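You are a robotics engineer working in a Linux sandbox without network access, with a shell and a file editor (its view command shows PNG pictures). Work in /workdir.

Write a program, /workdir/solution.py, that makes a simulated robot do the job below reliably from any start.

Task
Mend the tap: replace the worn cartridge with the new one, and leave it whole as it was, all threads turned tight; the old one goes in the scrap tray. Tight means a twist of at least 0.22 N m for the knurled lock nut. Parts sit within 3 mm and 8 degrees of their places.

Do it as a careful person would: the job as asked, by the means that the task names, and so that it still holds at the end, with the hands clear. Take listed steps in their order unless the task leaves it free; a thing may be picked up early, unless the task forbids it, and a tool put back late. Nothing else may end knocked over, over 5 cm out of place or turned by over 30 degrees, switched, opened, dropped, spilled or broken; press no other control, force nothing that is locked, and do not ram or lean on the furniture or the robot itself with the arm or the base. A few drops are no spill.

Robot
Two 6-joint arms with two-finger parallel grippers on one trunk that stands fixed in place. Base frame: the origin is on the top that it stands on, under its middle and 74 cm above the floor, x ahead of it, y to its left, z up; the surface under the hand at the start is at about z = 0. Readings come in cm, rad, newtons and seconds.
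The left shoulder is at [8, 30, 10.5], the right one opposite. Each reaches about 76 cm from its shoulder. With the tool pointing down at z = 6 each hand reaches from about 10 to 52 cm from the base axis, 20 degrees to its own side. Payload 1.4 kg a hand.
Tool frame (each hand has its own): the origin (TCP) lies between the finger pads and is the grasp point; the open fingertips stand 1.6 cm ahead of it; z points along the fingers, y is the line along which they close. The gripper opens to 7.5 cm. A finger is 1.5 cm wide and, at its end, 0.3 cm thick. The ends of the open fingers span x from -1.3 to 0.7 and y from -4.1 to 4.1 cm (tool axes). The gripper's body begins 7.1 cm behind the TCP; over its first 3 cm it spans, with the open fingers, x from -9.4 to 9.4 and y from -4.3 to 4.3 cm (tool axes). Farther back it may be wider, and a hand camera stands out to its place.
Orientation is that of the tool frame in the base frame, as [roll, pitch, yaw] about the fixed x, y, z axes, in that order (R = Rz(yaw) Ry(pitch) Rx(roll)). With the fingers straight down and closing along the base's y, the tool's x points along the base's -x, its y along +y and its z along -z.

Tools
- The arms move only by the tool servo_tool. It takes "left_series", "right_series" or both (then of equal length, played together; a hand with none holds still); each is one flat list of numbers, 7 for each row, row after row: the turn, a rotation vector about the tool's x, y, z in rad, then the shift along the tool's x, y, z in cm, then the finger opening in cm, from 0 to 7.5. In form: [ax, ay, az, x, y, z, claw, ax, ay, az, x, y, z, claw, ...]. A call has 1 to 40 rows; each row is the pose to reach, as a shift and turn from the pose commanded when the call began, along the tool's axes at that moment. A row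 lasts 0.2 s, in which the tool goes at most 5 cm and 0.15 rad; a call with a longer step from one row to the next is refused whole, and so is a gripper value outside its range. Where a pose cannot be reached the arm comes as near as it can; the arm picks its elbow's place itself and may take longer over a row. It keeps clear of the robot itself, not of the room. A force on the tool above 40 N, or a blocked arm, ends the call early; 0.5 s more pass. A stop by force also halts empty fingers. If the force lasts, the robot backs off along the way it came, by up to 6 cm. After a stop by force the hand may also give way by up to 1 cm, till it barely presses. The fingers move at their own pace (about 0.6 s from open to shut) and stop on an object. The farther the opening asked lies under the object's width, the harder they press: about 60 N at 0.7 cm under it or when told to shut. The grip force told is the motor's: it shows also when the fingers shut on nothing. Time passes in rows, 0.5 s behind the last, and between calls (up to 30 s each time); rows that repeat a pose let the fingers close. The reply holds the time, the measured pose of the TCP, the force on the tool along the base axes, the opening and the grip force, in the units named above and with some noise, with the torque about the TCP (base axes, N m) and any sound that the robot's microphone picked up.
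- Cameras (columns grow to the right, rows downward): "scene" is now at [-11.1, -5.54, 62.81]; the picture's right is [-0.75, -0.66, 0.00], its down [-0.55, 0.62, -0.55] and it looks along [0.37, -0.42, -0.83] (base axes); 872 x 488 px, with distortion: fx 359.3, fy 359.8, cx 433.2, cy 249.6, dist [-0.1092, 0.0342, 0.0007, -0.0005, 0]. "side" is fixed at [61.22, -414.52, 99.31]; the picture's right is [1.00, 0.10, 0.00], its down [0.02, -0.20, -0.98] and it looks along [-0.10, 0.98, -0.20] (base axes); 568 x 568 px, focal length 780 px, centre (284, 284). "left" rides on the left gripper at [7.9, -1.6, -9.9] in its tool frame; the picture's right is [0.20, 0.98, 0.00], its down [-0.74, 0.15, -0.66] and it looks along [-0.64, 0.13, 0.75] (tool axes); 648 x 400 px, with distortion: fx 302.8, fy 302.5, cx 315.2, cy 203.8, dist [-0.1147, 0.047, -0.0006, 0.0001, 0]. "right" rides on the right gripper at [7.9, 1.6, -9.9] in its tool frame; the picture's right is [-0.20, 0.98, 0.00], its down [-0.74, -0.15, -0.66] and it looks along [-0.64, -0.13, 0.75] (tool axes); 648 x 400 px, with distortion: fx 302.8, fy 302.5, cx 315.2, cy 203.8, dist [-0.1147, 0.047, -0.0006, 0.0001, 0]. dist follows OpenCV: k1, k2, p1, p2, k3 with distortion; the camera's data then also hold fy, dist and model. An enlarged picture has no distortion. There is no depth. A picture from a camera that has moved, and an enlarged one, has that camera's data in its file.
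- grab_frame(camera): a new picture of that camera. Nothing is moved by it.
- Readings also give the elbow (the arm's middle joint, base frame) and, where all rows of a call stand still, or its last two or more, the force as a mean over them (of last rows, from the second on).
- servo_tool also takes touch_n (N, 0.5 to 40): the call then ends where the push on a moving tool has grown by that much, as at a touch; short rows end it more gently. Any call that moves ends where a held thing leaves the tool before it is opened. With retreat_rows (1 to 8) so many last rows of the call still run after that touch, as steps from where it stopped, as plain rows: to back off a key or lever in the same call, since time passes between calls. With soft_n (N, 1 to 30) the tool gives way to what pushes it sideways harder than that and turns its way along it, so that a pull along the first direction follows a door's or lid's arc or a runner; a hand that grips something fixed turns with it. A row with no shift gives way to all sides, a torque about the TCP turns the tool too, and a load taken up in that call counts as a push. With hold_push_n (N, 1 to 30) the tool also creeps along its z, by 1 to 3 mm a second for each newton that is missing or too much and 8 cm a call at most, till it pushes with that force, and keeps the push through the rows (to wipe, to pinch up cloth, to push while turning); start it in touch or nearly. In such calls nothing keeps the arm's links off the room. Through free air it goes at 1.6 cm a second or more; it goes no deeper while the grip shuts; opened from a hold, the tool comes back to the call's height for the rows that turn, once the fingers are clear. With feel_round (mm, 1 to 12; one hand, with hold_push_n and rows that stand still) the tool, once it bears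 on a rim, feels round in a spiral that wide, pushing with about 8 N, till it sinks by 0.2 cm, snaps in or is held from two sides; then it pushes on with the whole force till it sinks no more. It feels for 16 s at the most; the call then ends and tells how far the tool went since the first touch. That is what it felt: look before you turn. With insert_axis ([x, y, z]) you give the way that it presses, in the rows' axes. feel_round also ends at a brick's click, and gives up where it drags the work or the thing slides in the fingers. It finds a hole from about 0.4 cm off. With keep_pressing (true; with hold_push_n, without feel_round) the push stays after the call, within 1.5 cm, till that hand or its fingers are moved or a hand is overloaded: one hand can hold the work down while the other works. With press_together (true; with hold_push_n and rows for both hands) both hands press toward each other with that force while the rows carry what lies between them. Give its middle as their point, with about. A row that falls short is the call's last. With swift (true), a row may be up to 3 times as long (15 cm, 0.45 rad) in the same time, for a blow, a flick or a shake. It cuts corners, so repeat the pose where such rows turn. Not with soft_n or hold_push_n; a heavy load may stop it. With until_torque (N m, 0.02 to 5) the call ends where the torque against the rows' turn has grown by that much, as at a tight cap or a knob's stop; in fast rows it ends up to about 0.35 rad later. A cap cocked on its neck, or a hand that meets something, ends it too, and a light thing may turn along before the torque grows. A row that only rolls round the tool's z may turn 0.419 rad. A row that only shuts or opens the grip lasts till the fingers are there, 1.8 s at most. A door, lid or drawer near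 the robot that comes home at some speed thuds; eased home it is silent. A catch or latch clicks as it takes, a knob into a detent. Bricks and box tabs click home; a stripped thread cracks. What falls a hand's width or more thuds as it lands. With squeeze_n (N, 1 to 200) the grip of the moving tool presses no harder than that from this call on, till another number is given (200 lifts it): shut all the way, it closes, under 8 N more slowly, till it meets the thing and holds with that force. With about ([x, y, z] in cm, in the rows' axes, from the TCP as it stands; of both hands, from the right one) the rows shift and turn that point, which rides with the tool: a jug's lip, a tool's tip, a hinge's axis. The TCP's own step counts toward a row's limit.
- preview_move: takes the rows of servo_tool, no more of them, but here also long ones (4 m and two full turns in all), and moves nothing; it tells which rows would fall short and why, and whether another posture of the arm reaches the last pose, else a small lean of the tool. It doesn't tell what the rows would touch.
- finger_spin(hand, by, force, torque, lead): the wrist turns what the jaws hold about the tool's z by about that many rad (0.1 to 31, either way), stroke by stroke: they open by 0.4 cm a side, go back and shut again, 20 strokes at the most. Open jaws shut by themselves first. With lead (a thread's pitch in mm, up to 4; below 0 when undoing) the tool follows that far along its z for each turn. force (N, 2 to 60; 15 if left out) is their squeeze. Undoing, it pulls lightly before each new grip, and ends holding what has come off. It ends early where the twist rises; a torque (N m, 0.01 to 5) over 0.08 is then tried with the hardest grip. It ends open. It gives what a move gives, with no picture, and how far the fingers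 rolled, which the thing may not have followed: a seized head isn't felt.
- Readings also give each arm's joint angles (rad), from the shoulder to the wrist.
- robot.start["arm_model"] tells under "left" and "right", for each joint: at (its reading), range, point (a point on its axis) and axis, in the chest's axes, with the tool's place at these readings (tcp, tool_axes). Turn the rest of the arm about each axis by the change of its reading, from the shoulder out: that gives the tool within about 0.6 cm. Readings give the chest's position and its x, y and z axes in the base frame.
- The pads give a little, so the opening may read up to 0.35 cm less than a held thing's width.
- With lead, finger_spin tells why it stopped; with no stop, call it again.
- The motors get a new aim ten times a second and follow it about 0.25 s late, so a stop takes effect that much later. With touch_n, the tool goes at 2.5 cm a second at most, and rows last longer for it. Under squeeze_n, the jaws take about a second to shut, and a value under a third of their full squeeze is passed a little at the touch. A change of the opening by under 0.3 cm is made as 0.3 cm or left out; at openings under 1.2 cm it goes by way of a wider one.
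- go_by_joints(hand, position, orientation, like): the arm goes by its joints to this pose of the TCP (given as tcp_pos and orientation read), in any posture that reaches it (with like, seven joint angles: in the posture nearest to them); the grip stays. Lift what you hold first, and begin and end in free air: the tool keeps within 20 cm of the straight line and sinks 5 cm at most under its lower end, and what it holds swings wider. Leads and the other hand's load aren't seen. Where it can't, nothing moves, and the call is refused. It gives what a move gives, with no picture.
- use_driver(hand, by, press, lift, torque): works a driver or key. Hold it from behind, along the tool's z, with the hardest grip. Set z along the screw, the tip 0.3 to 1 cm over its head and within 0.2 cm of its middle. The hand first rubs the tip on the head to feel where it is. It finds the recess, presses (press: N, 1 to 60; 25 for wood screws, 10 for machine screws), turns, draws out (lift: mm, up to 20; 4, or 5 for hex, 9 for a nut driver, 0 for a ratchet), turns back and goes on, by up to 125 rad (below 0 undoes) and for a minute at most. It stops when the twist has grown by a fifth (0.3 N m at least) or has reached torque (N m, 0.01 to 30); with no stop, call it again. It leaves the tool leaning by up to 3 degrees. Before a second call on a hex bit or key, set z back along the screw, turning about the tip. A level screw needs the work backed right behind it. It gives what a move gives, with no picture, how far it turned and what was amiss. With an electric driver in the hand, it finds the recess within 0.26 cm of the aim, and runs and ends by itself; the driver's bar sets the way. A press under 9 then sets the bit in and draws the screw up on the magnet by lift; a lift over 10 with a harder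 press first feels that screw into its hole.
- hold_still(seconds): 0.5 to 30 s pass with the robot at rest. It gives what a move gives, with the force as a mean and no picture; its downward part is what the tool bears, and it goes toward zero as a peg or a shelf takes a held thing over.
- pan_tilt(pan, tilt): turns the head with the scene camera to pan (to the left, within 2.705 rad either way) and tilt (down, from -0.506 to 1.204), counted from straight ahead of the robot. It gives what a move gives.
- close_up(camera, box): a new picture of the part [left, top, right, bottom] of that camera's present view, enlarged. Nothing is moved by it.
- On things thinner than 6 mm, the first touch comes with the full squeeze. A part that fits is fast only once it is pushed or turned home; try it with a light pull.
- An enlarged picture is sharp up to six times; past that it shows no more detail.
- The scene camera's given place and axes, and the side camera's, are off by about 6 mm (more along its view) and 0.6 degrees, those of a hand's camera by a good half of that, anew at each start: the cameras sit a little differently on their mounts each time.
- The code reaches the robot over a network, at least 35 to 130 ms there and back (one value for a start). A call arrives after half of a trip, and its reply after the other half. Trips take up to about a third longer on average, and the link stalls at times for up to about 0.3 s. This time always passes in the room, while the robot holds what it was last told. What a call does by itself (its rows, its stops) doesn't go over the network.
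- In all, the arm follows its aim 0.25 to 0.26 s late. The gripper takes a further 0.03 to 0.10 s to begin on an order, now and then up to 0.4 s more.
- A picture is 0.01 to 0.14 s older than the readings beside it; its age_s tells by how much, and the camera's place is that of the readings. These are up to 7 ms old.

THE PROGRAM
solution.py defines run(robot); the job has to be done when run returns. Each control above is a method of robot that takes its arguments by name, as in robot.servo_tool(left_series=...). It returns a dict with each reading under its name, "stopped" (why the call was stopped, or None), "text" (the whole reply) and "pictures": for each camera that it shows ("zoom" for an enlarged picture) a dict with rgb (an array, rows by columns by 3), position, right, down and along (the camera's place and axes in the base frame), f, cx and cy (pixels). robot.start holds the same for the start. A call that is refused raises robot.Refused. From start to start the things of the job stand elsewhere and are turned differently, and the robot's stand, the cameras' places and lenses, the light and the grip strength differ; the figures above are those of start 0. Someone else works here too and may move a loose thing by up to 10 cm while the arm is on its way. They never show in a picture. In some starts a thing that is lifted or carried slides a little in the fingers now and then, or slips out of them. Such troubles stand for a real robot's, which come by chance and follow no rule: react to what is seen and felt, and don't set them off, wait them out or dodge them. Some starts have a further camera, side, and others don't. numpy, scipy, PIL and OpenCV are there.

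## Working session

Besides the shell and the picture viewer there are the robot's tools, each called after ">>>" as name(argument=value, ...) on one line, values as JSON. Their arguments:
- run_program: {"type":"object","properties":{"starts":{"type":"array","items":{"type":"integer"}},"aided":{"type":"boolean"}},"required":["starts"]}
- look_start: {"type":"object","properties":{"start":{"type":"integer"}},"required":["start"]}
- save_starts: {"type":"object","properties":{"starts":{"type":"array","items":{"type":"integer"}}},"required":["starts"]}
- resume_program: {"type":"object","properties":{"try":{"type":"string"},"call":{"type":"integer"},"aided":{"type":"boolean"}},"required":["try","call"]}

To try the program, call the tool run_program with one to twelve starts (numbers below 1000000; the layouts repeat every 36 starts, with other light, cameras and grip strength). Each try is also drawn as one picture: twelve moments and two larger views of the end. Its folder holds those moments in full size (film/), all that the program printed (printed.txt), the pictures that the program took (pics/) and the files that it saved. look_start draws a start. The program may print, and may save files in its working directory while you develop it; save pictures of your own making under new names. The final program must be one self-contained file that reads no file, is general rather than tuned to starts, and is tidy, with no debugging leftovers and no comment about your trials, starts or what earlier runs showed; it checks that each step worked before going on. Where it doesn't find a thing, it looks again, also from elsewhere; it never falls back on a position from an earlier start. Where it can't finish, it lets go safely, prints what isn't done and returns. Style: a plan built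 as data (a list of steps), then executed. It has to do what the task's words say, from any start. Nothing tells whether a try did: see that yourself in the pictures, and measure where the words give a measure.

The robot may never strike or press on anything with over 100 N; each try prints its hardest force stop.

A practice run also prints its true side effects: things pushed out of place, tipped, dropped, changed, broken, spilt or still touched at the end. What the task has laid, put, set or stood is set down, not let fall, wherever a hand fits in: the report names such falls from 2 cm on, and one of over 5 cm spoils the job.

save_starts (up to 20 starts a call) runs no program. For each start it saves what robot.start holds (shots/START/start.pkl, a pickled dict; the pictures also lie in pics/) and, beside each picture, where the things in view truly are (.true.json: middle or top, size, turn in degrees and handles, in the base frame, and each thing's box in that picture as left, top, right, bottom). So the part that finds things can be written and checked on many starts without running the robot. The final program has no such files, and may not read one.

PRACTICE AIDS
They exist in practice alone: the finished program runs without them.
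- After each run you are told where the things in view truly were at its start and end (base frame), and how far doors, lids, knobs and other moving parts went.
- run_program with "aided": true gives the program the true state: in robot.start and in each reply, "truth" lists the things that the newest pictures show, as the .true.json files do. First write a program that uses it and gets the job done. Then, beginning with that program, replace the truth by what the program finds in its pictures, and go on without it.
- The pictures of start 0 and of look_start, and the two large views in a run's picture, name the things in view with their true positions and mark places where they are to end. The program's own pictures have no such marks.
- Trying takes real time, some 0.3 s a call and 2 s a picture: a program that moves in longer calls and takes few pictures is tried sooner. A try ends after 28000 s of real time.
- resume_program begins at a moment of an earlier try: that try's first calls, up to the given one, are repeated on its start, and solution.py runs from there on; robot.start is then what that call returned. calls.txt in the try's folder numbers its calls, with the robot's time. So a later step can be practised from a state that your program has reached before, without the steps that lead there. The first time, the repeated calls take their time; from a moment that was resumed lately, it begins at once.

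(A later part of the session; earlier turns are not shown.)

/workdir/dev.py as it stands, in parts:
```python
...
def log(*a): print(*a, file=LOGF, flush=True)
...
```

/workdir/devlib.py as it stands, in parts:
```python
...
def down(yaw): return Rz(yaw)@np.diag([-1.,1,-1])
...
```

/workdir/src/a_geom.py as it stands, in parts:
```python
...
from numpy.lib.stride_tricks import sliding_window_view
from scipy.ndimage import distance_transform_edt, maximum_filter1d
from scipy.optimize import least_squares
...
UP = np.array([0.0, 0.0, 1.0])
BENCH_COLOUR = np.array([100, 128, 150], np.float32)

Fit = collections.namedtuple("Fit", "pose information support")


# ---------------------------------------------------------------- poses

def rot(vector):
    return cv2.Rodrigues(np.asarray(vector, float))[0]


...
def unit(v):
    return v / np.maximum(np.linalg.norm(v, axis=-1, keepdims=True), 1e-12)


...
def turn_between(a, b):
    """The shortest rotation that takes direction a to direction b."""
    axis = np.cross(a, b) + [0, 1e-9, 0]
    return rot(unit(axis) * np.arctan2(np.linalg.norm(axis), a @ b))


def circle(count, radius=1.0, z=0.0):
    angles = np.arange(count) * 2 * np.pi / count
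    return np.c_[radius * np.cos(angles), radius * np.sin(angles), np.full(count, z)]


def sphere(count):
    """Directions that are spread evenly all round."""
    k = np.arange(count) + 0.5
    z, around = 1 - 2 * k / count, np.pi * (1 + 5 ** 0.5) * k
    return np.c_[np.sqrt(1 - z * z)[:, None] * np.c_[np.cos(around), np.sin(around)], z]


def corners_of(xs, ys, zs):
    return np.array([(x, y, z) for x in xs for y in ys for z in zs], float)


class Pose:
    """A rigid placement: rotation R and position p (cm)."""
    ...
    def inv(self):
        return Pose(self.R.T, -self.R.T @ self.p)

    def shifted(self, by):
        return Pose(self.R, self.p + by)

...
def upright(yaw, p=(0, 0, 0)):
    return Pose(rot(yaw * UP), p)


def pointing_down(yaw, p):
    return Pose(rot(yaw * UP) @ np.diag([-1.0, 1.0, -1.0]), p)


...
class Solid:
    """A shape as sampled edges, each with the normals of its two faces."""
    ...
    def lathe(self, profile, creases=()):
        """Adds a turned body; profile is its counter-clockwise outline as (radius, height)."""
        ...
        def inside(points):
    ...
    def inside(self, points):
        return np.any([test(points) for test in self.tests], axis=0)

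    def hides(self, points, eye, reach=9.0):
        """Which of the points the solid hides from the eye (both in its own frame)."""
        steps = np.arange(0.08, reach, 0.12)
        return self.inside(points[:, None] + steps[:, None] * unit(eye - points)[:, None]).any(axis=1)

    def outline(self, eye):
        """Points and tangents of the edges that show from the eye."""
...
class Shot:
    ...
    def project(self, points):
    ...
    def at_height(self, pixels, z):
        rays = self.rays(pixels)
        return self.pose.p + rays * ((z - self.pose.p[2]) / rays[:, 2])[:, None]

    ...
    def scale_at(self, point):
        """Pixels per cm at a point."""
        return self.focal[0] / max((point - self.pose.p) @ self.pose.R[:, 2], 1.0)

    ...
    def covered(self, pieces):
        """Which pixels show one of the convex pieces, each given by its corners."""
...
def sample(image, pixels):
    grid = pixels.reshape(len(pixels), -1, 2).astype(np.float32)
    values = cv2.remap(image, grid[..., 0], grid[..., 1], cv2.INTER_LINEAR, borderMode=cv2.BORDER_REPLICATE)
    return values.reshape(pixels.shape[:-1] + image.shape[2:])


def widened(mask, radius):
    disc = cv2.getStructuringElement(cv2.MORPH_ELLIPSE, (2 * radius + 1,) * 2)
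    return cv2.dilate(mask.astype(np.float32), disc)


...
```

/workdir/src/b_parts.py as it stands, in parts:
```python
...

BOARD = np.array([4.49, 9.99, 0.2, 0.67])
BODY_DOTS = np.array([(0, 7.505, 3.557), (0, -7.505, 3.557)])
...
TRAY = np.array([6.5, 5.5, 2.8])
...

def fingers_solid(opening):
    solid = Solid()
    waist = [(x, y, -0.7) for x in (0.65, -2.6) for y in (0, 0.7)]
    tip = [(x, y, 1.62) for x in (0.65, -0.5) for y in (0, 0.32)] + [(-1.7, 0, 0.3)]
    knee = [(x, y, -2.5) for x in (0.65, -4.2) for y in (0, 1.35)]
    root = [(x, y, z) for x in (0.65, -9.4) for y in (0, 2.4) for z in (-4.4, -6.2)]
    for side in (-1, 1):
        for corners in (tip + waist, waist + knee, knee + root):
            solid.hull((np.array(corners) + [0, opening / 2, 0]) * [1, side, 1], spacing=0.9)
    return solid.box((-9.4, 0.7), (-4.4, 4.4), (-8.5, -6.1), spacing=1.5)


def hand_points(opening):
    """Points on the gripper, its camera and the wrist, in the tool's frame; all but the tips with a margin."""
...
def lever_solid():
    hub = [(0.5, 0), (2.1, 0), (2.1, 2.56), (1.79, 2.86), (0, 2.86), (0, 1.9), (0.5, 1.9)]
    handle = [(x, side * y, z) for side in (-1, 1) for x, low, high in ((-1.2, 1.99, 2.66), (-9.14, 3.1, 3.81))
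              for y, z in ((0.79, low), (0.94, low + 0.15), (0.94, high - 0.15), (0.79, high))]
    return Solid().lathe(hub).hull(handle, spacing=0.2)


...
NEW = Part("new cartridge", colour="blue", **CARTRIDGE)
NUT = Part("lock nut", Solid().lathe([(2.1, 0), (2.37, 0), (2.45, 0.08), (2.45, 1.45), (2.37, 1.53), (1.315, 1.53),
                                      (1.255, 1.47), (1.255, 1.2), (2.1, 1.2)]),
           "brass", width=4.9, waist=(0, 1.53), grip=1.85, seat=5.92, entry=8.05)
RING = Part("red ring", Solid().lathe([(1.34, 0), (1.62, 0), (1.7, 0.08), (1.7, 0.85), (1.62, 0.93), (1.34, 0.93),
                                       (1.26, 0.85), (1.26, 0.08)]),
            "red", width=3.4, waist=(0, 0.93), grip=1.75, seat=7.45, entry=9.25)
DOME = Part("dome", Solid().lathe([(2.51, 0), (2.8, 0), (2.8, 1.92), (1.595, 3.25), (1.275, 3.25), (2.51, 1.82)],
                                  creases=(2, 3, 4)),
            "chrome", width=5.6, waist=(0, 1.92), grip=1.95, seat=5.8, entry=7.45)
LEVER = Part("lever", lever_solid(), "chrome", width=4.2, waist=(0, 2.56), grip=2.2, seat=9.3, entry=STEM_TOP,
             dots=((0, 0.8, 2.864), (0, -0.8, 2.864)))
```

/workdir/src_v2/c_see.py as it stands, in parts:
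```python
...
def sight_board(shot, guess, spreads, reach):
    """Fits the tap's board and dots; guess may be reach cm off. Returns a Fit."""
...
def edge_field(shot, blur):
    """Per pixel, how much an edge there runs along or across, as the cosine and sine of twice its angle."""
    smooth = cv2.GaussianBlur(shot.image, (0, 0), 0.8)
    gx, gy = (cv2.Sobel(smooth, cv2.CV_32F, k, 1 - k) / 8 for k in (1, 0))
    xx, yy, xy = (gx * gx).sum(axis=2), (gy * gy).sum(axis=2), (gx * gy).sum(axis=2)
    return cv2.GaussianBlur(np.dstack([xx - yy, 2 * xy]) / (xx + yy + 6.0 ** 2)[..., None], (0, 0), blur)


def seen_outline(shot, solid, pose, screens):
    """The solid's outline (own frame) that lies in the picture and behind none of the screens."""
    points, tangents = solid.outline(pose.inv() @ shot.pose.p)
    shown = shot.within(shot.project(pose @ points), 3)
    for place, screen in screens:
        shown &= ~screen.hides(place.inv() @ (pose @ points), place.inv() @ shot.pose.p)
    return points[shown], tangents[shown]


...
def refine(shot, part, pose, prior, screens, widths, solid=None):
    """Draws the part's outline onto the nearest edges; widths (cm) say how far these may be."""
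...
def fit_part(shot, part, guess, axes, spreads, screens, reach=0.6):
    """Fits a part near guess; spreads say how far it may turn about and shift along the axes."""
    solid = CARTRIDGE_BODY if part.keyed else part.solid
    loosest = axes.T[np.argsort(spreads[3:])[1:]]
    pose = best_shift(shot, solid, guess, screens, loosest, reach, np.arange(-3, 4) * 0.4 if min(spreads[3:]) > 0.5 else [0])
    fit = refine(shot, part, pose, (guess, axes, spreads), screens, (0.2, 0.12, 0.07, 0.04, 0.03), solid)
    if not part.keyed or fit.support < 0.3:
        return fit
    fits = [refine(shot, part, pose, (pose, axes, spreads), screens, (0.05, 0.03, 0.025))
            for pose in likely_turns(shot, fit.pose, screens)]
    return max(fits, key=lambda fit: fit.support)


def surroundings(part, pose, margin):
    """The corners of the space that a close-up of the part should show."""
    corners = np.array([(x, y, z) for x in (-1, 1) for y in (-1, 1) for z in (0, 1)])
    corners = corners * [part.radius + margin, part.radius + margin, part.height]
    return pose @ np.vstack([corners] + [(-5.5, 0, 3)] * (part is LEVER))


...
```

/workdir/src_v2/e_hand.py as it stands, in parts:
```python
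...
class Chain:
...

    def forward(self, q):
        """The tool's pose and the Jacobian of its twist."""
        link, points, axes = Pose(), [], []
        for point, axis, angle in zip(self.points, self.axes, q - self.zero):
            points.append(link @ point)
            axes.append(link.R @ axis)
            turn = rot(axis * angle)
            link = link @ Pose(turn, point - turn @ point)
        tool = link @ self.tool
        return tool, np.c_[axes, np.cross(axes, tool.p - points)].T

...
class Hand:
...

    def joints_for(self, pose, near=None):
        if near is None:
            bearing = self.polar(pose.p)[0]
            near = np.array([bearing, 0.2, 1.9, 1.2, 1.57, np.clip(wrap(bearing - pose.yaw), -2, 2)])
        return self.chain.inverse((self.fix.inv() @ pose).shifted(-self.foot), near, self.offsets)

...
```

```bash
cd /workdir; python3 - <<'E'
def sub(f,a,b):
    s=open(f).read(); assert s.count(a)==1,(f,a,s.count(a)); open(f,'w').write(s.replace(a,b))
A='src/a_geom.py'; B='src/b_parts.py'; C='src/c_see.py'; H='src/e_hand.py'
sub(A,'''    def hides(self, points, eye, reach=9.0):
        """Which of the points the solid hides from the eye (both in its own frame)."""
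        steps = np.arange(0.08, reach, 0.12)
        return self.inside(points[:, None] + steps[:, None] * unit(eye - points)[:, None]).any(axis=1)
''','''    def hides(self, points, eye):
        """Which of the points the solid hides from the eye (both in its own frame)."""
        corners = np.vstack(self.pieces)
        low, high = corners.min(axis=0), corners.max(axis=0)
        reach = min(np.linalg.norm(np.maximum(high - points, points - low), axis=1).max(initial=0),
                    np.linalg.norm(eye - points, axis=1).max(initial=0))
        rays = points[:, None] + np.arange(0.08, reach, 0.12)[:, None] * unit(eye - points)[:, None]
        within = np.all((rays > low) & (rays < high), axis=-1)
        within[within] = self.inside(rays[within])
        return within.any(axis=1)
''')
sub(A,'''BENCH_COLOUR = np.array([100, 128, 150], np.float32)

Fit = collections.namedtuple("Fit", "pose information support")
''','''
Fit = collections.namedtuple("Fit", "pose information support")
Sighting = collections.namedtuple("Sighting", "shot screens fits")
Block = collections.namedtuple("Block", "place half rounding top")
''')
sub(A,'''def pointing_down(yaw, p):''','''def pointing_down(yaw, p=(0, 0, 0)):''')
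sub(B,'''Solid().lathe([(2.1, 0), (2.37, 0), (2.45, 0.08), (2.45, 1.45), (2.37, 1.53), (1.315, 1.53),
                                      (1.255, 1.47), (1.255, 1.2), (2.1, 1.2)]),''','''Solid().lathe([(2.16, 0.08), (2.24, 0), (2.38, 0), (2.45, 0.08), (2.45, 1.45), (2.37, 1.53),
                                      (1.315, 1.53), (1.255, 1.47), (1.255, 1.22), (2.16, 1.22)], creases=(0, 2, 9)),''')
sub(B,'''Solid().lathe([(2.51, 0), (2.8, 0), (2.8, 1.92), (1.595, 3.25), (1.275, 3.25), (2.51, 1.82)],
                                  creases=(2, 3, 4)),''','''Solid().lathe([(2.52, 0), (2.8, 0), (2.8, 1.92), (1.595, 3.25), (1.275, 3.25), (1.26, 3.1),
                                   (2.5, 1.8)], creases=(0, 1, 2, 3, 4, 6)),''')
sub(B,'Solid().lathe(hub).hull','Solid().lathe(hub, creases=(0, 1)).hull')
sub(B,'BOARD = np','BENCH_COLOUR = np.array([100, 128, 150], np.float32)\nBOARD = np')
open(B,'a').write('''

def side_rests(part):
    """Directions in the part's frame that point up when it lies on its side."""
    return unit(np.array([(-0.13, 1, 0), (-0.13, -1, 0)])) if part is LEVER else circle(60)


def head_rest(part):
    """The direction in the part's frame that points up when it lies upside down."""
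    return unit(np.array([-0.09 * (part is LEVER), 0, -1]))


def white_balance(shot):
    """The channel gains that bring the bench top in front of the robot to BENCH_COLOUR."""
    pixels = shot.project([(x, y, 0) for x in range(4, 41) for y in range(-50, 51)])
    colours = sample(shot.image, pixels[shot.within(pixels)]) + 1
    bluish = (colours[:, 1] > 50) & (colours[:, 2] > 1.05 * colours[:, 0]) & (colours[:, 2] < 2.4 * colours[:, 0])
    return BENCH_COLOUR / np.median(colours[bluish], axis=0) if bluish.sum() > 30 else 1.0


def coloured(image, name):
    """Which pixels of a white-balanced image have the named colour."""
    r, g, b = np.moveaxis(image + 1, -1, 0)
    if name == "bench":
        return (np.abs(np.log(b / r) - 0.42) < 0.2) & (np.abs(np.log(g / r) - 0.26) < 0.12) & (g > 42) & (g < 190)
    if name == "benchlike":
        return (np.abs(np.log(b / r) - 0.42) < 0.26) & (np.abs(np.log(g / r) - 0.26) < 0.16) & (g > 22)
    if name == "red":
        return (r - g) / (r + g + 30) > 0.33
    yellowness = (r - b) / (r + b + 30)
    if name == "blue":
        return (yellowness < -0.4) & (b > 1.4 * g)
    if name == "chrome":
        return (yellowness > -0.3) & (yellowness < 0.15) & ~coloured(image, "bench")
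    if name == "tan":
        return (yellowness > 0.05) & (yellowness < 0.3) & (g > 0.78 * r)
    return (g > 0.55 * r) & (g < 0.95 * r) & (yellowness > (0.39 if name == "brass" else 0.15))
''')
sub(C,'''def seen_outline(shot, solid, pose, screens):
    """The solid's outline (own frame) that lies in the picture and behind none of the screens."""
    points, tangents = solid.outline(pose.inv() @ shot.pose.p)
    shown = shot.within(shot.project(pose @ points), 3)
    for place, screen in screens:
        shown &= ~screen.hides(place.inv() @ (pose @ points), place.inv() @ shot.pose.p)
    return points[shown], tangents[shown]
''','''def in_view(shot, points, screens):
    """Which points lie in the picture and behind none of the screens (placed solids)."""
    shown = shot.within(shot.project(points), 3)
    for place, screen in screens:
        shown &= ~screen.hides(place.inv() @ points, place.inv() @ shot.pose.p)
    return shown


def seen_outline(shot, solid, pose, screens):
    points, tangents = solid.outline(pose.inv() @ shot.pose.p)
    shown = in_view(shot, pose @ points, screens)
    return points[shown], tangents[shown]


def right_colour(shot, part, pose, screens):
    points = pose @ part.filling
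    shown = in_view(shot, points, screens)
    return np.sum(coloured(sample(shot.image, shot.project(points)), part.colour) & shown) > 0.2 * shown.sum()
''')
sub(C,'''    if not part.keyed or fit.support < 0.3:
        return fit
    fits =''','''    return fit_keys(shot, part, fit, axes, spreads, screens)


def fit_keys(shot, part, fit, axes, spreads, screens):
    """Completes the fit of a cartridge's body by its turn."""
    if not part.keyed or fit.support < 0.3:
        return fit
    fits =''')
sub(C,'''    corners = np.array([(x, y, z) for x in (-1, 1) for y in (-1, 1) for z in (0, 1)])
    corners = corners * [part.radius + margin, part.radius + margin, part.height]
    return pose @ np.vstack([corners] + [(-5.5, 0, 3)] * (part is LEVER))
''','''    corners = corners_of((-1, 1), (-1, 1), (0, 1)) * [part.radius + margin, part.radius + margin, part.height]
    return pose @ np.vstack([corners] + [(-5.5, 0, 3)] * (part is LEVER))
''')
open(C,'a').write('''

# ---------------------------------------------------------------- parts that lie any way up

EYES = sphere(200)


@functools.cache
def sketches(part):
    """For each of EYES, points (from the part's middle) and tangents spread along the outline seen from there."""
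    rows = []
    for eye in EYES:
        points, tangents = part.solid.outline(part.middle + 20 * eye)
        apart = np.unique(np.round(points / 0.3), axis=0, return_index=True)[1]
        rows.append(np.c_[points - part.middle, tangents][np.resize(np.random.default_rng(0).permutation(apart), 56)])
    return np.array(rows)


@functools.cache
def attitudes(part):
    """Rotations in which the part may lie, and how likely each is."""
    ups = [(up, 1.0) for up in (UP, head_rest(part), *side_rests(part))]
    if part is LEVER:
        rows = [(rot(yaw * UP) @ turn_between(up, UP), weight) for up, weight in ups + [(up, 0.85) for up in sphere(50)]
                for yaw in np.radians(np.arange(0, 360, 7.5))]
    else:
        rows = [(turn_between(UP, axis), weight) for axis, weight in ups + [(axis, 0.85) for axis in sphere(350)]]
    return [np.array(column) for column in zip(*rows)]


def edge_maps(shot, wanted):
    """For each of eight directions, how near a wanted pixel with an edge of that direction is."""
    field = edge_field(shot, 0.5) * wanted[..., None]
    maps = [np.maximum(field @ np.float32(way[:2]), 0) ** 2 for way in circle(8)]
    maps = np.array([cv2.GaussianBlur(widened(strength, 2), (0, 0), 1.2) for strength in maps])
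    return maps - 0.6 * maps.mean(axis=0)


def match_sketches(shot, part, maps, place):
    """The poses of the part, lying on about this point, whose outlines follow the edges best; with their scores."""
    turns, weights = attitudes(part)
    centres = place - (turns[:, 2] @ (part.corners - part.middle).T).min(axis=1)[:, None] * UP
    eyes = np.einsum("oij,oi->oj", turns, unit(shot.pose.p - centres))
    rows, back = sketches(part)[np.argmax(eyes @ EYES.T, axis=1)], turns.transpose(0, 2, 1)
    pixels, normals = shot.normals(rows[..., :3] @ back + centres[:, None], rows[..., 3:] @ back)
    origin, pitch = shot.project(centres.mean(axis=0)), 0.22 * shot.scale_at(centres.mean(axis=0))
    half, slack = 40, 7
    steps = pitch * np.arange(-half - slack, half + slack + 1)
    grid = origin + np.stack(np.meshgrid(steps, steps), -1)
    patches = np.array([sample(strength, grid) for strength in maps]) * shot.within(grid)
    windows = sliding_window_view(patches, (2 * slack + 1,) * 2, axis=(1, 2))
    ways = np.round(np.arctan2(normals[..., 1], normals[..., 0]) * 8 / np.pi).astype(int) % 8
    cells = np.clip(np.round((pixels - origin) / pitch).astype(int), -half, half) + half
    scores = sum(windows[way, row, column] for way, column, row in zip(ways.T, *cells.T))
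    best = scores.max(axis=(1, 2)) * weights
    for i in np.argsort(-best)[:6]:
        shift = np.array(np.unravel_index(scores[i].argmax(), scores[i].shape))[::-1] - slack
        centre = shot.at_height(shot.project(centres[i]) + pitch * shift, centres[i, 2])[0]
        yield best[i], Pose(turns[i], centre - turns[i] @ part.middle)


def likely_poses(shot, part, places, screens):
    """Poses in which the part may lie on one of the places, in groups by where they show; the likeliest first."""
    place, fingers = screens[0]
    free = widened(shot.covered([place @ piece for piece in fingers.pieces]), 3) == 0
    colour = free & (coloured(shot.image, part.colour) | ((shot.image.min(axis=2) > 120) & (part is NEW)))
    maps, off_colour = edge_maps(shot, widened(colour, 3) * free), np.float32(distance_transform_edt(~colour))
    pixels = shot.project(places + 1.5 * UP)
    near = shot.within(pixels) & (sample(off_colour, pixels) < [2 * shot.scale_at(place) for place in places])
    groups = []
    for _, pose in sorted((match for place in places[near] for match in match_sketches(shot, part, maps, place)),
                          key=lambda match: -match[0])[:300]:
        way = unit(pose @ part.middle - shot.pose.p)
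        group = next((group for group in groups
                      if np.linalg.norm(np.cross(way, group[0] @ part.middle - shot.pose.p)) < 2.5), None)
        if group is None:
            if len(groups) < 5 and right_colour(shot, part, pose, screens):
                groups.append([pose])
        elif len(group) < 8 and not any(alike(part, pose, other) for other in group):
            group.append(pose)
    return groups


def alike(part, a, b):
    turned = np.linalg.norm((a.R - b.R)[:, 0 if part is LEVER else 2:])
    return turned < 0.45 and np.linalg.norm(a @ part.middle - b @ part.middle) < 1.0


def fit_lying(shot, zoom, part, guess, screens):
    """Fits the part from a rough guess in shot, then in its close-up; what is mostly hidden gets little support."""
    spreads = [0.2] * 3 + [1] * 3
    pose = refine(shot, part, guess, (guess, np.eye(3), spreads), screens, (0.3, 0.18)).pose
    fit = refine(zoom, part, pose, (pose, np.eye(3), spreads), screens, (0.2, 0.12, 0.07, 0.04, 0.03))
    fit = fit_keys(zoom, part, fit, np.eye(3), spreads, screens)
    shown = in_view(zoom, fit.pose @ part.filling, screens).mean()
    return fit._replace(support=fit.support * min(0.3 + shown, 1) * right_colour(zoom, part, fit.pose, screens))


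def agreed(part, first, second):
    """Of the fits in two sightings, the one that the other sighting bears out best."""
    fits = []
    for own, other in ((first, second), (second, first)):
        for fit in own.fits:
            prior = fit.pose, np.eye(3), [0.001] * 3 + [0.5] * 3
            check = refine(other.shot, part, fit.pose, prior, other.screens, (0.3, 0.15, 0.08, 0.05))
            if np.linalg.norm(check.pose.p - fit.pose.p) < 1.2:
                fits.append(fit._replace(support=(fit.support + check.support) / 2))
    return max(fits, key=lambda fit: fit.support, default=Fit(None, None, 0.0))
''')
sub(H,'''    def forward(self, q):
        """The tool's pose and the Jacobian of its twist."""
''','''    def links(self, q):
        """The tool's pose, and the joints' places and axes."""
''')
sub(H,'''        tool = link @ self.tool
        return tool, np.c_''','''        return link @ self.tool, np.array(points), np.array(axes)

    def forward(self, q):
        """The tool's pose and the Jacobian of its twist."""
        tool, points, axes = self.links(q)
        return tool, np.c_''')
sub(H,'''    def joints_for(''','''    def at_polar(self, bearing, distance, z):
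        return np.r_[self.chain.points[0, :2] + self.foot[:2] + distance * rot(bearing * UP)[:2, 0], z]

    def pieces(self):
        """Convex bodies that enclose the arm and its gripper."""
        joints = self.chain.links(self.q + self.offsets)[1] + self.foot
        joints[0, 2] = 0
        links = [np.vstack([a + 7.5 * sphere(24), b + 7.5 * sphere(24)]) for a, b in zip(joints, joints[1:])]
        return links + [self.tool @ (hand_points(self.width)[:, None] + 2 * sphere(8)).reshape(-1, 3)]

    def joints_for(''')
E
cat > src/d_scene.py <<'E'


# ---------------------------------------------------------------- the bench, seen from above

CELL = 0.5
BENCH_GRID = np.stack(np.meshgrid(np.arange(-20, 70, CELL), np.arange(-80, 80, CELL), indexing="ij"), -1)
GROUND = np.dstack([BENCH_GRID, np.zeros(BENCH_GRID.shape[:2])])


def cell_of(points):
    index = np.round((np.asarray(points)[..., :2] - BENCH_GRID[0, 0]) / CELL).astype(int)
    return tuple(np.moveaxis(np.clip(index, 0, np.array(BENCH_GRID.shape[:2]) - 1), -1, 0))


def from_above(shot, mask, z=0.0):
    """The mask as it lies on the bench's grid at height z; 0 where the picture doesn't reach."""
    pixels = shot.project(GROUND + z * UP)
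    return sample(mask.astype(np.float32), pixels) * shot.within(pixels)


def find_slab(shots, colour, half, z):
    """The place and turn at which a coloured rectangle fits the pictures best, with its score."""
    inner = np.max([from_above(s, coloured(s.image, colour), z) for s in shots], axis=0)
    bench = np.max([from_above(s, coloured(s.image, "bench"), z) for s in shots], axis=0)
    steps = np.arange(-28, 29) * CELL
    around = np.stack(np.meshgrid(steps, steps, indexing="ij"), -1)
    best = 0.0, None
    for yaw in np.radians(np.arange(-90, 90, 5)):
        beyond = np.max(np.abs(around @ rot(yaw * UP)[:2, :2]) - half, axis=-1)
        body, rim = np.clip(0.5 - beyond / CELL, 0, 1), np.clip(1.5 - np.abs(beyond - 1.0) / CELL, 0, 1)
        body, rim = (np.float32(k / k.sum()) for k in (body, rim))
        fill = cv2.filter2D(inner, -1, body)
        score = np.sqrt(np.abs(fill)) * (fill + cv2.filter2D(bench - inner, -1, rim) - 2 * cv2.filter2D(bench, -1, body))
        peak = np.unravel_index(score.argmax(), score.shape)
        if score[peak] > best[0]:
            best = score[peak], upright(yaw, GROUND[peak])
    return best[1], best[0]


def find_tap(shot):
    """The tap's frame: origin on the bench under its axis, y toward the red dot. None if not seen."""
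    guess, score = find_slab([shot], "wood", BOARD[:2], 0.5)
    if score < 0.2:
        return None
    spreads = [1e-4, 1e-4, 0.1, 2, 2, 1e-3]
    fit = sight_board(shot, guess, spreads, 1.0)
    around = corners_of((-0.25, 0, 0.25), (-0.25, 0, 0.25), [0])
    red, blue = (sample(shot.image[..., 0] - shot.image[..., 2], shot.project(fit.pose @ (dot + around))).mean()
                 for dot in BODY_DOTS)
    if fit.support < 0.2 or abs(red - blue) < 25:
        return None
    return upright(fit.pose.yaw + np.pi * (red < blue), (*fit.pose.p[:2], 0))


def find_tray(shots):
    pose, score = find_slab(shots, "red", TRAY[:2] + 0.6, TRAY[2] / 2)
    return pose if score > 0.5 else None


def blue_things(shot):
    """Places on the bench of blue things as large as a cartridge's body, the likeliest first."""
    count, labels, stats, centres = cv2.connectedComponentsWithStats(coloured(shot.image, "blue").astype(np.uint8))
    bench, found = coloured(shot.image, "bench"), []
    for i in range(1, count):
        place = shot.at_height(centres[i], 1.7)[0]
        area = stats[i, 4] / shot.scale_at(place) ** 2
        if 2.5 < area < 22 and 0 < place[0] < 60 and abs(place[1]) < 65:
            on_bench = sample(bench.astype(np.float32), shot.project(place * [1, 1, 0] + circle(24, 4))).mean()
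            if on_bench > 0.2:
                found.append((on_bench * min(area, 9), place * [1, 1, 0]))
    return [place for _, place in sorted(found, key=lambda f: -f[0])]


def block_round(points):
    """The smaller of the upright box and the upright cylinder that enclose the points."""
    flat, top = np.float32(points[:, :2]), points[:, 2].max()
    middle, size, angle = cv2.minAreaRect(flat)
    centre, radius = cv2.minEnclosingCircle(flat)
    if np.pi * radius ** 2 < np.prod(size):
        return Block(upright(0, (*centre, 0)), (0, 0), radius, top)
    return Block(upright(np.radians(angle), (*middle, 0)), np.array(size) / 2, 0, top)


def block_corners(block, margin):
    feet = corners_of((-1, 1), (-1, 1), [0]) * [*block.half, 0]
    rims = np.vstack([circle(8, block.rounding + margin, z) for z in (0, block.top + margin / 2)])
    return block.place @ (feet[:, None] + rims).reshape(-1, 3)


def gaps(points, block):
    """For each point: the level distance from the block (below 0 inside it) and the height over its top."""
    x, y = np.moveaxis(np.abs((points[..., :2] - block.place.p[:2]) @ block.place.R[:2, :2]) - block.half, -1, 0)
    return signed_distance(x, y) - block.rounding, points[..., 2] - block.top


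def signed_distance(a, b):
    """The distance from the quadrant in which both a and b are below 0."""
    return np.hypot(np.maximum(a, 0), np.maximum(b, 0)) + np.minimum(np.maximum(a, b), 0)


class Bench:
    """Which cells have shown bare, which lie under or behind known things, and which show something unknown."""

    def __init__(self):
        self.bare, self.shaded, self.strange = np.zeros((3, *BENCH_GRID.shape[:2]), bool)

    def note(self, shot, blocks, pieces, reach):
        """Takes in a picture, up to reach cm from its camera; the blocks and the convex pieces are known."""
        known = shot.covered([block_corners(block, 1.8) for block in blocks])
        unknown = ~(coloured(shot.image, "benchlike") | known | (widened(shot.covered(pieces), 8) > 0))
        near = np.linalg.norm(BENCH_GRID - shot.pose.p[:2], axis=-1) < reach
        seen = near & (from_above(shot, coloured(shot.image, "bench")) > 0.5)
        under = np.any([gaps(GROUND, block)[0] < 1.8 for block in blocks], axis=0)
        if not self.shaded.any():
            self.shaded |= from_above(shot, known) > 0.5
        self.bare |= seen
        self.shaded |= under
        self.strange &= ~(seen | under)
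        self.strange |= binary_opening(near & (from_above(shot, unknown) > 0.5), np.ones((2, 2)))

    def room(self):
        """For each cell, how far it is from where something unknown may stand; below 0 within that."""
        known = binary_closing(self.bare | self.shaded, np.ones((3, 3))) & ~self.strange
        return (distance_transform_edt(known) - distance_transform_edt(~known)) * CELL

    def newcomers(self):
        """Places of small things that have turned up where the bench was bare."""
        count, _, stats, centres = cv2.connectedComponentsWithStats(np.uint8(self.strange & self.bare))
        return [np.r_[BENCH_GRID[0, 0] + CELL * centres[i, ::-1], 0] for i in range(1, count)
                if 2 < stats[i, 4] * CELL ** 2 < 120]


# ---------------------------------------------------------------- ways to hold a part and to lay it down

SIDE_COST, HEAD_COST = 8, 16


@functools.cache
def rests(part):
    """Directions in the part's frame that may point up when it is let go, and what each leaves to be done."""
    def tipped(ways, degrees, cost):
        return np.c_[np.sin(np.radians(degrees)) * ways + np.cos(np.radians(degrees)) * UP, np.full(len(ways), cost)]

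    rows = [[(*UP, 0)]] + [tipped(circle(20), degrees, degrees / 7) for degrees in (6, 12, 18)]
    if part is RING:
        rows += [np.multiply(row, [1, 1, -1, 1]) for row in rows]
    rows += [tipped(side_rests(part), degrees, SIDE_COST + cost) for degrees, cost in ((80, 0.6), (85, 0), (90, 0.4), (95, 2))]
    rows = np.vstack(rows + [[(*head_rest(part), HEAD_COST)]])
    return rows[:, :3], rows[:, 3]


def slant_cost(z_slope, y_slope):
    """What it costs that the tool leans, given the upward shares of its z and y axes."""
    lean = np.arccos(np.clip(-z_slope, -1, 1))
    return 1.2 * lean + 30 * np.maximum(lean - 1.0, 0) + 3 * np.abs(y_slope)


def rest_costs(part, turns, places):
    """For each pose of the tool in the part's frame and each rest: the cost of letting go in that way."""
    ups, costs = rests(part)
    points = hand_points(part.opening)
    slopes = np.float32(ups @ turns)
    lowest = functools.reduce(np.minimum, (slopes @ point for point in np.float32(points[ConvexHull(points).vertices])))
    dip = (part.corners @ ups.T).min(axis=0) + 0.1 - lowest - places @ ups.T
    return costs + 12 * np.maximum(dip, 0) + slant_cost(slopes[..., 2], slopes[..., 1])


@functools.cache
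def grips_of(part):
    """Poses of the tool in the part's frame (rotations, positions), and how far each is from the straight grip."""
    depth, spare = part.grip - part.pinch[2], max(np.ptp(part.waist) / 2 - 0.45, 0)
    yaws, pitches, heights, depths = (column.ravel() for column in np.meshgrid(
        np.radians(np.arange(0, 360, 6)), np.radians(np.arange(-180, 180, 4)),
        np.unique([-spare, 0, spare]), np.unique([depth, max(depth, 1.25)])))
    turns = Rotation.from_euler("ZY", np.c_[yaws, np.pi + pitches]).as_matrix()
    places = part.pinch + heights[:, None] * UP - depths[:, None] * turns[:, :, 2]
    awkward = 0.5 * np.abs(heights) + 2 * (depths - depth) + 0.1 * np.abs(pitches)
    costs = np.concatenate([rest_costs(part, *rows).min(axis=1)
                            for rows in zip(np.array_split(turns, 20), np.array_split(places, 20))])
    return turns, places, costs + awkward + 3 * (awkward > 1e-6)


def fingers_fit(part, grip):
    """Whether the fingers, at this pose in the part's frame, get round its waist without meeting the rest of it."""
    points = grip.inv() @ part.solid.edges[::3, :3]
    points = np.vstack([points + shift for shift in ((0.25, 0, -0.25), (-0.25, 0, -0.25))])
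    return not any(fingers_solid(opening).inside(points).any() for opening in (part.width + 0.2, part.opening))


def settled(part, pose, surface):
    """The pose into which the part tips when it is let go on a surface at this height."""
    ups = np.array([UP, head_rest(part), *side_rests(part)])
    corners = pose @ part.corners
    pivot = corners[corners[:, 2].argmin()]
    pose = Pose(turn_between(pose.R @ ups[np.argmax(ups @ pose.R[2])], UP), pivot) @ pose.shifted(-pivot)
    return pose.shifted((surface - (pose @ part.corners)[:, 2].min()) * UP)
E
python3 - <<'E'
def sub(f,a,b):
    s=open(f).read(); assert s.count(a)==1,(f,a,s.count(a)); open(f,'w').write(s.replace(a,b))
sub('/workdir/src/a_geom.py','import distance_transform_edt,','import binary_closing, binary_opening, distance_transform_edt,')
sub('/workdir/src/b_parts.py','def fingers_solid(','@functools.lru_cache(16)\ndef fingers_solid(')
E
```

```text
(no output)
```

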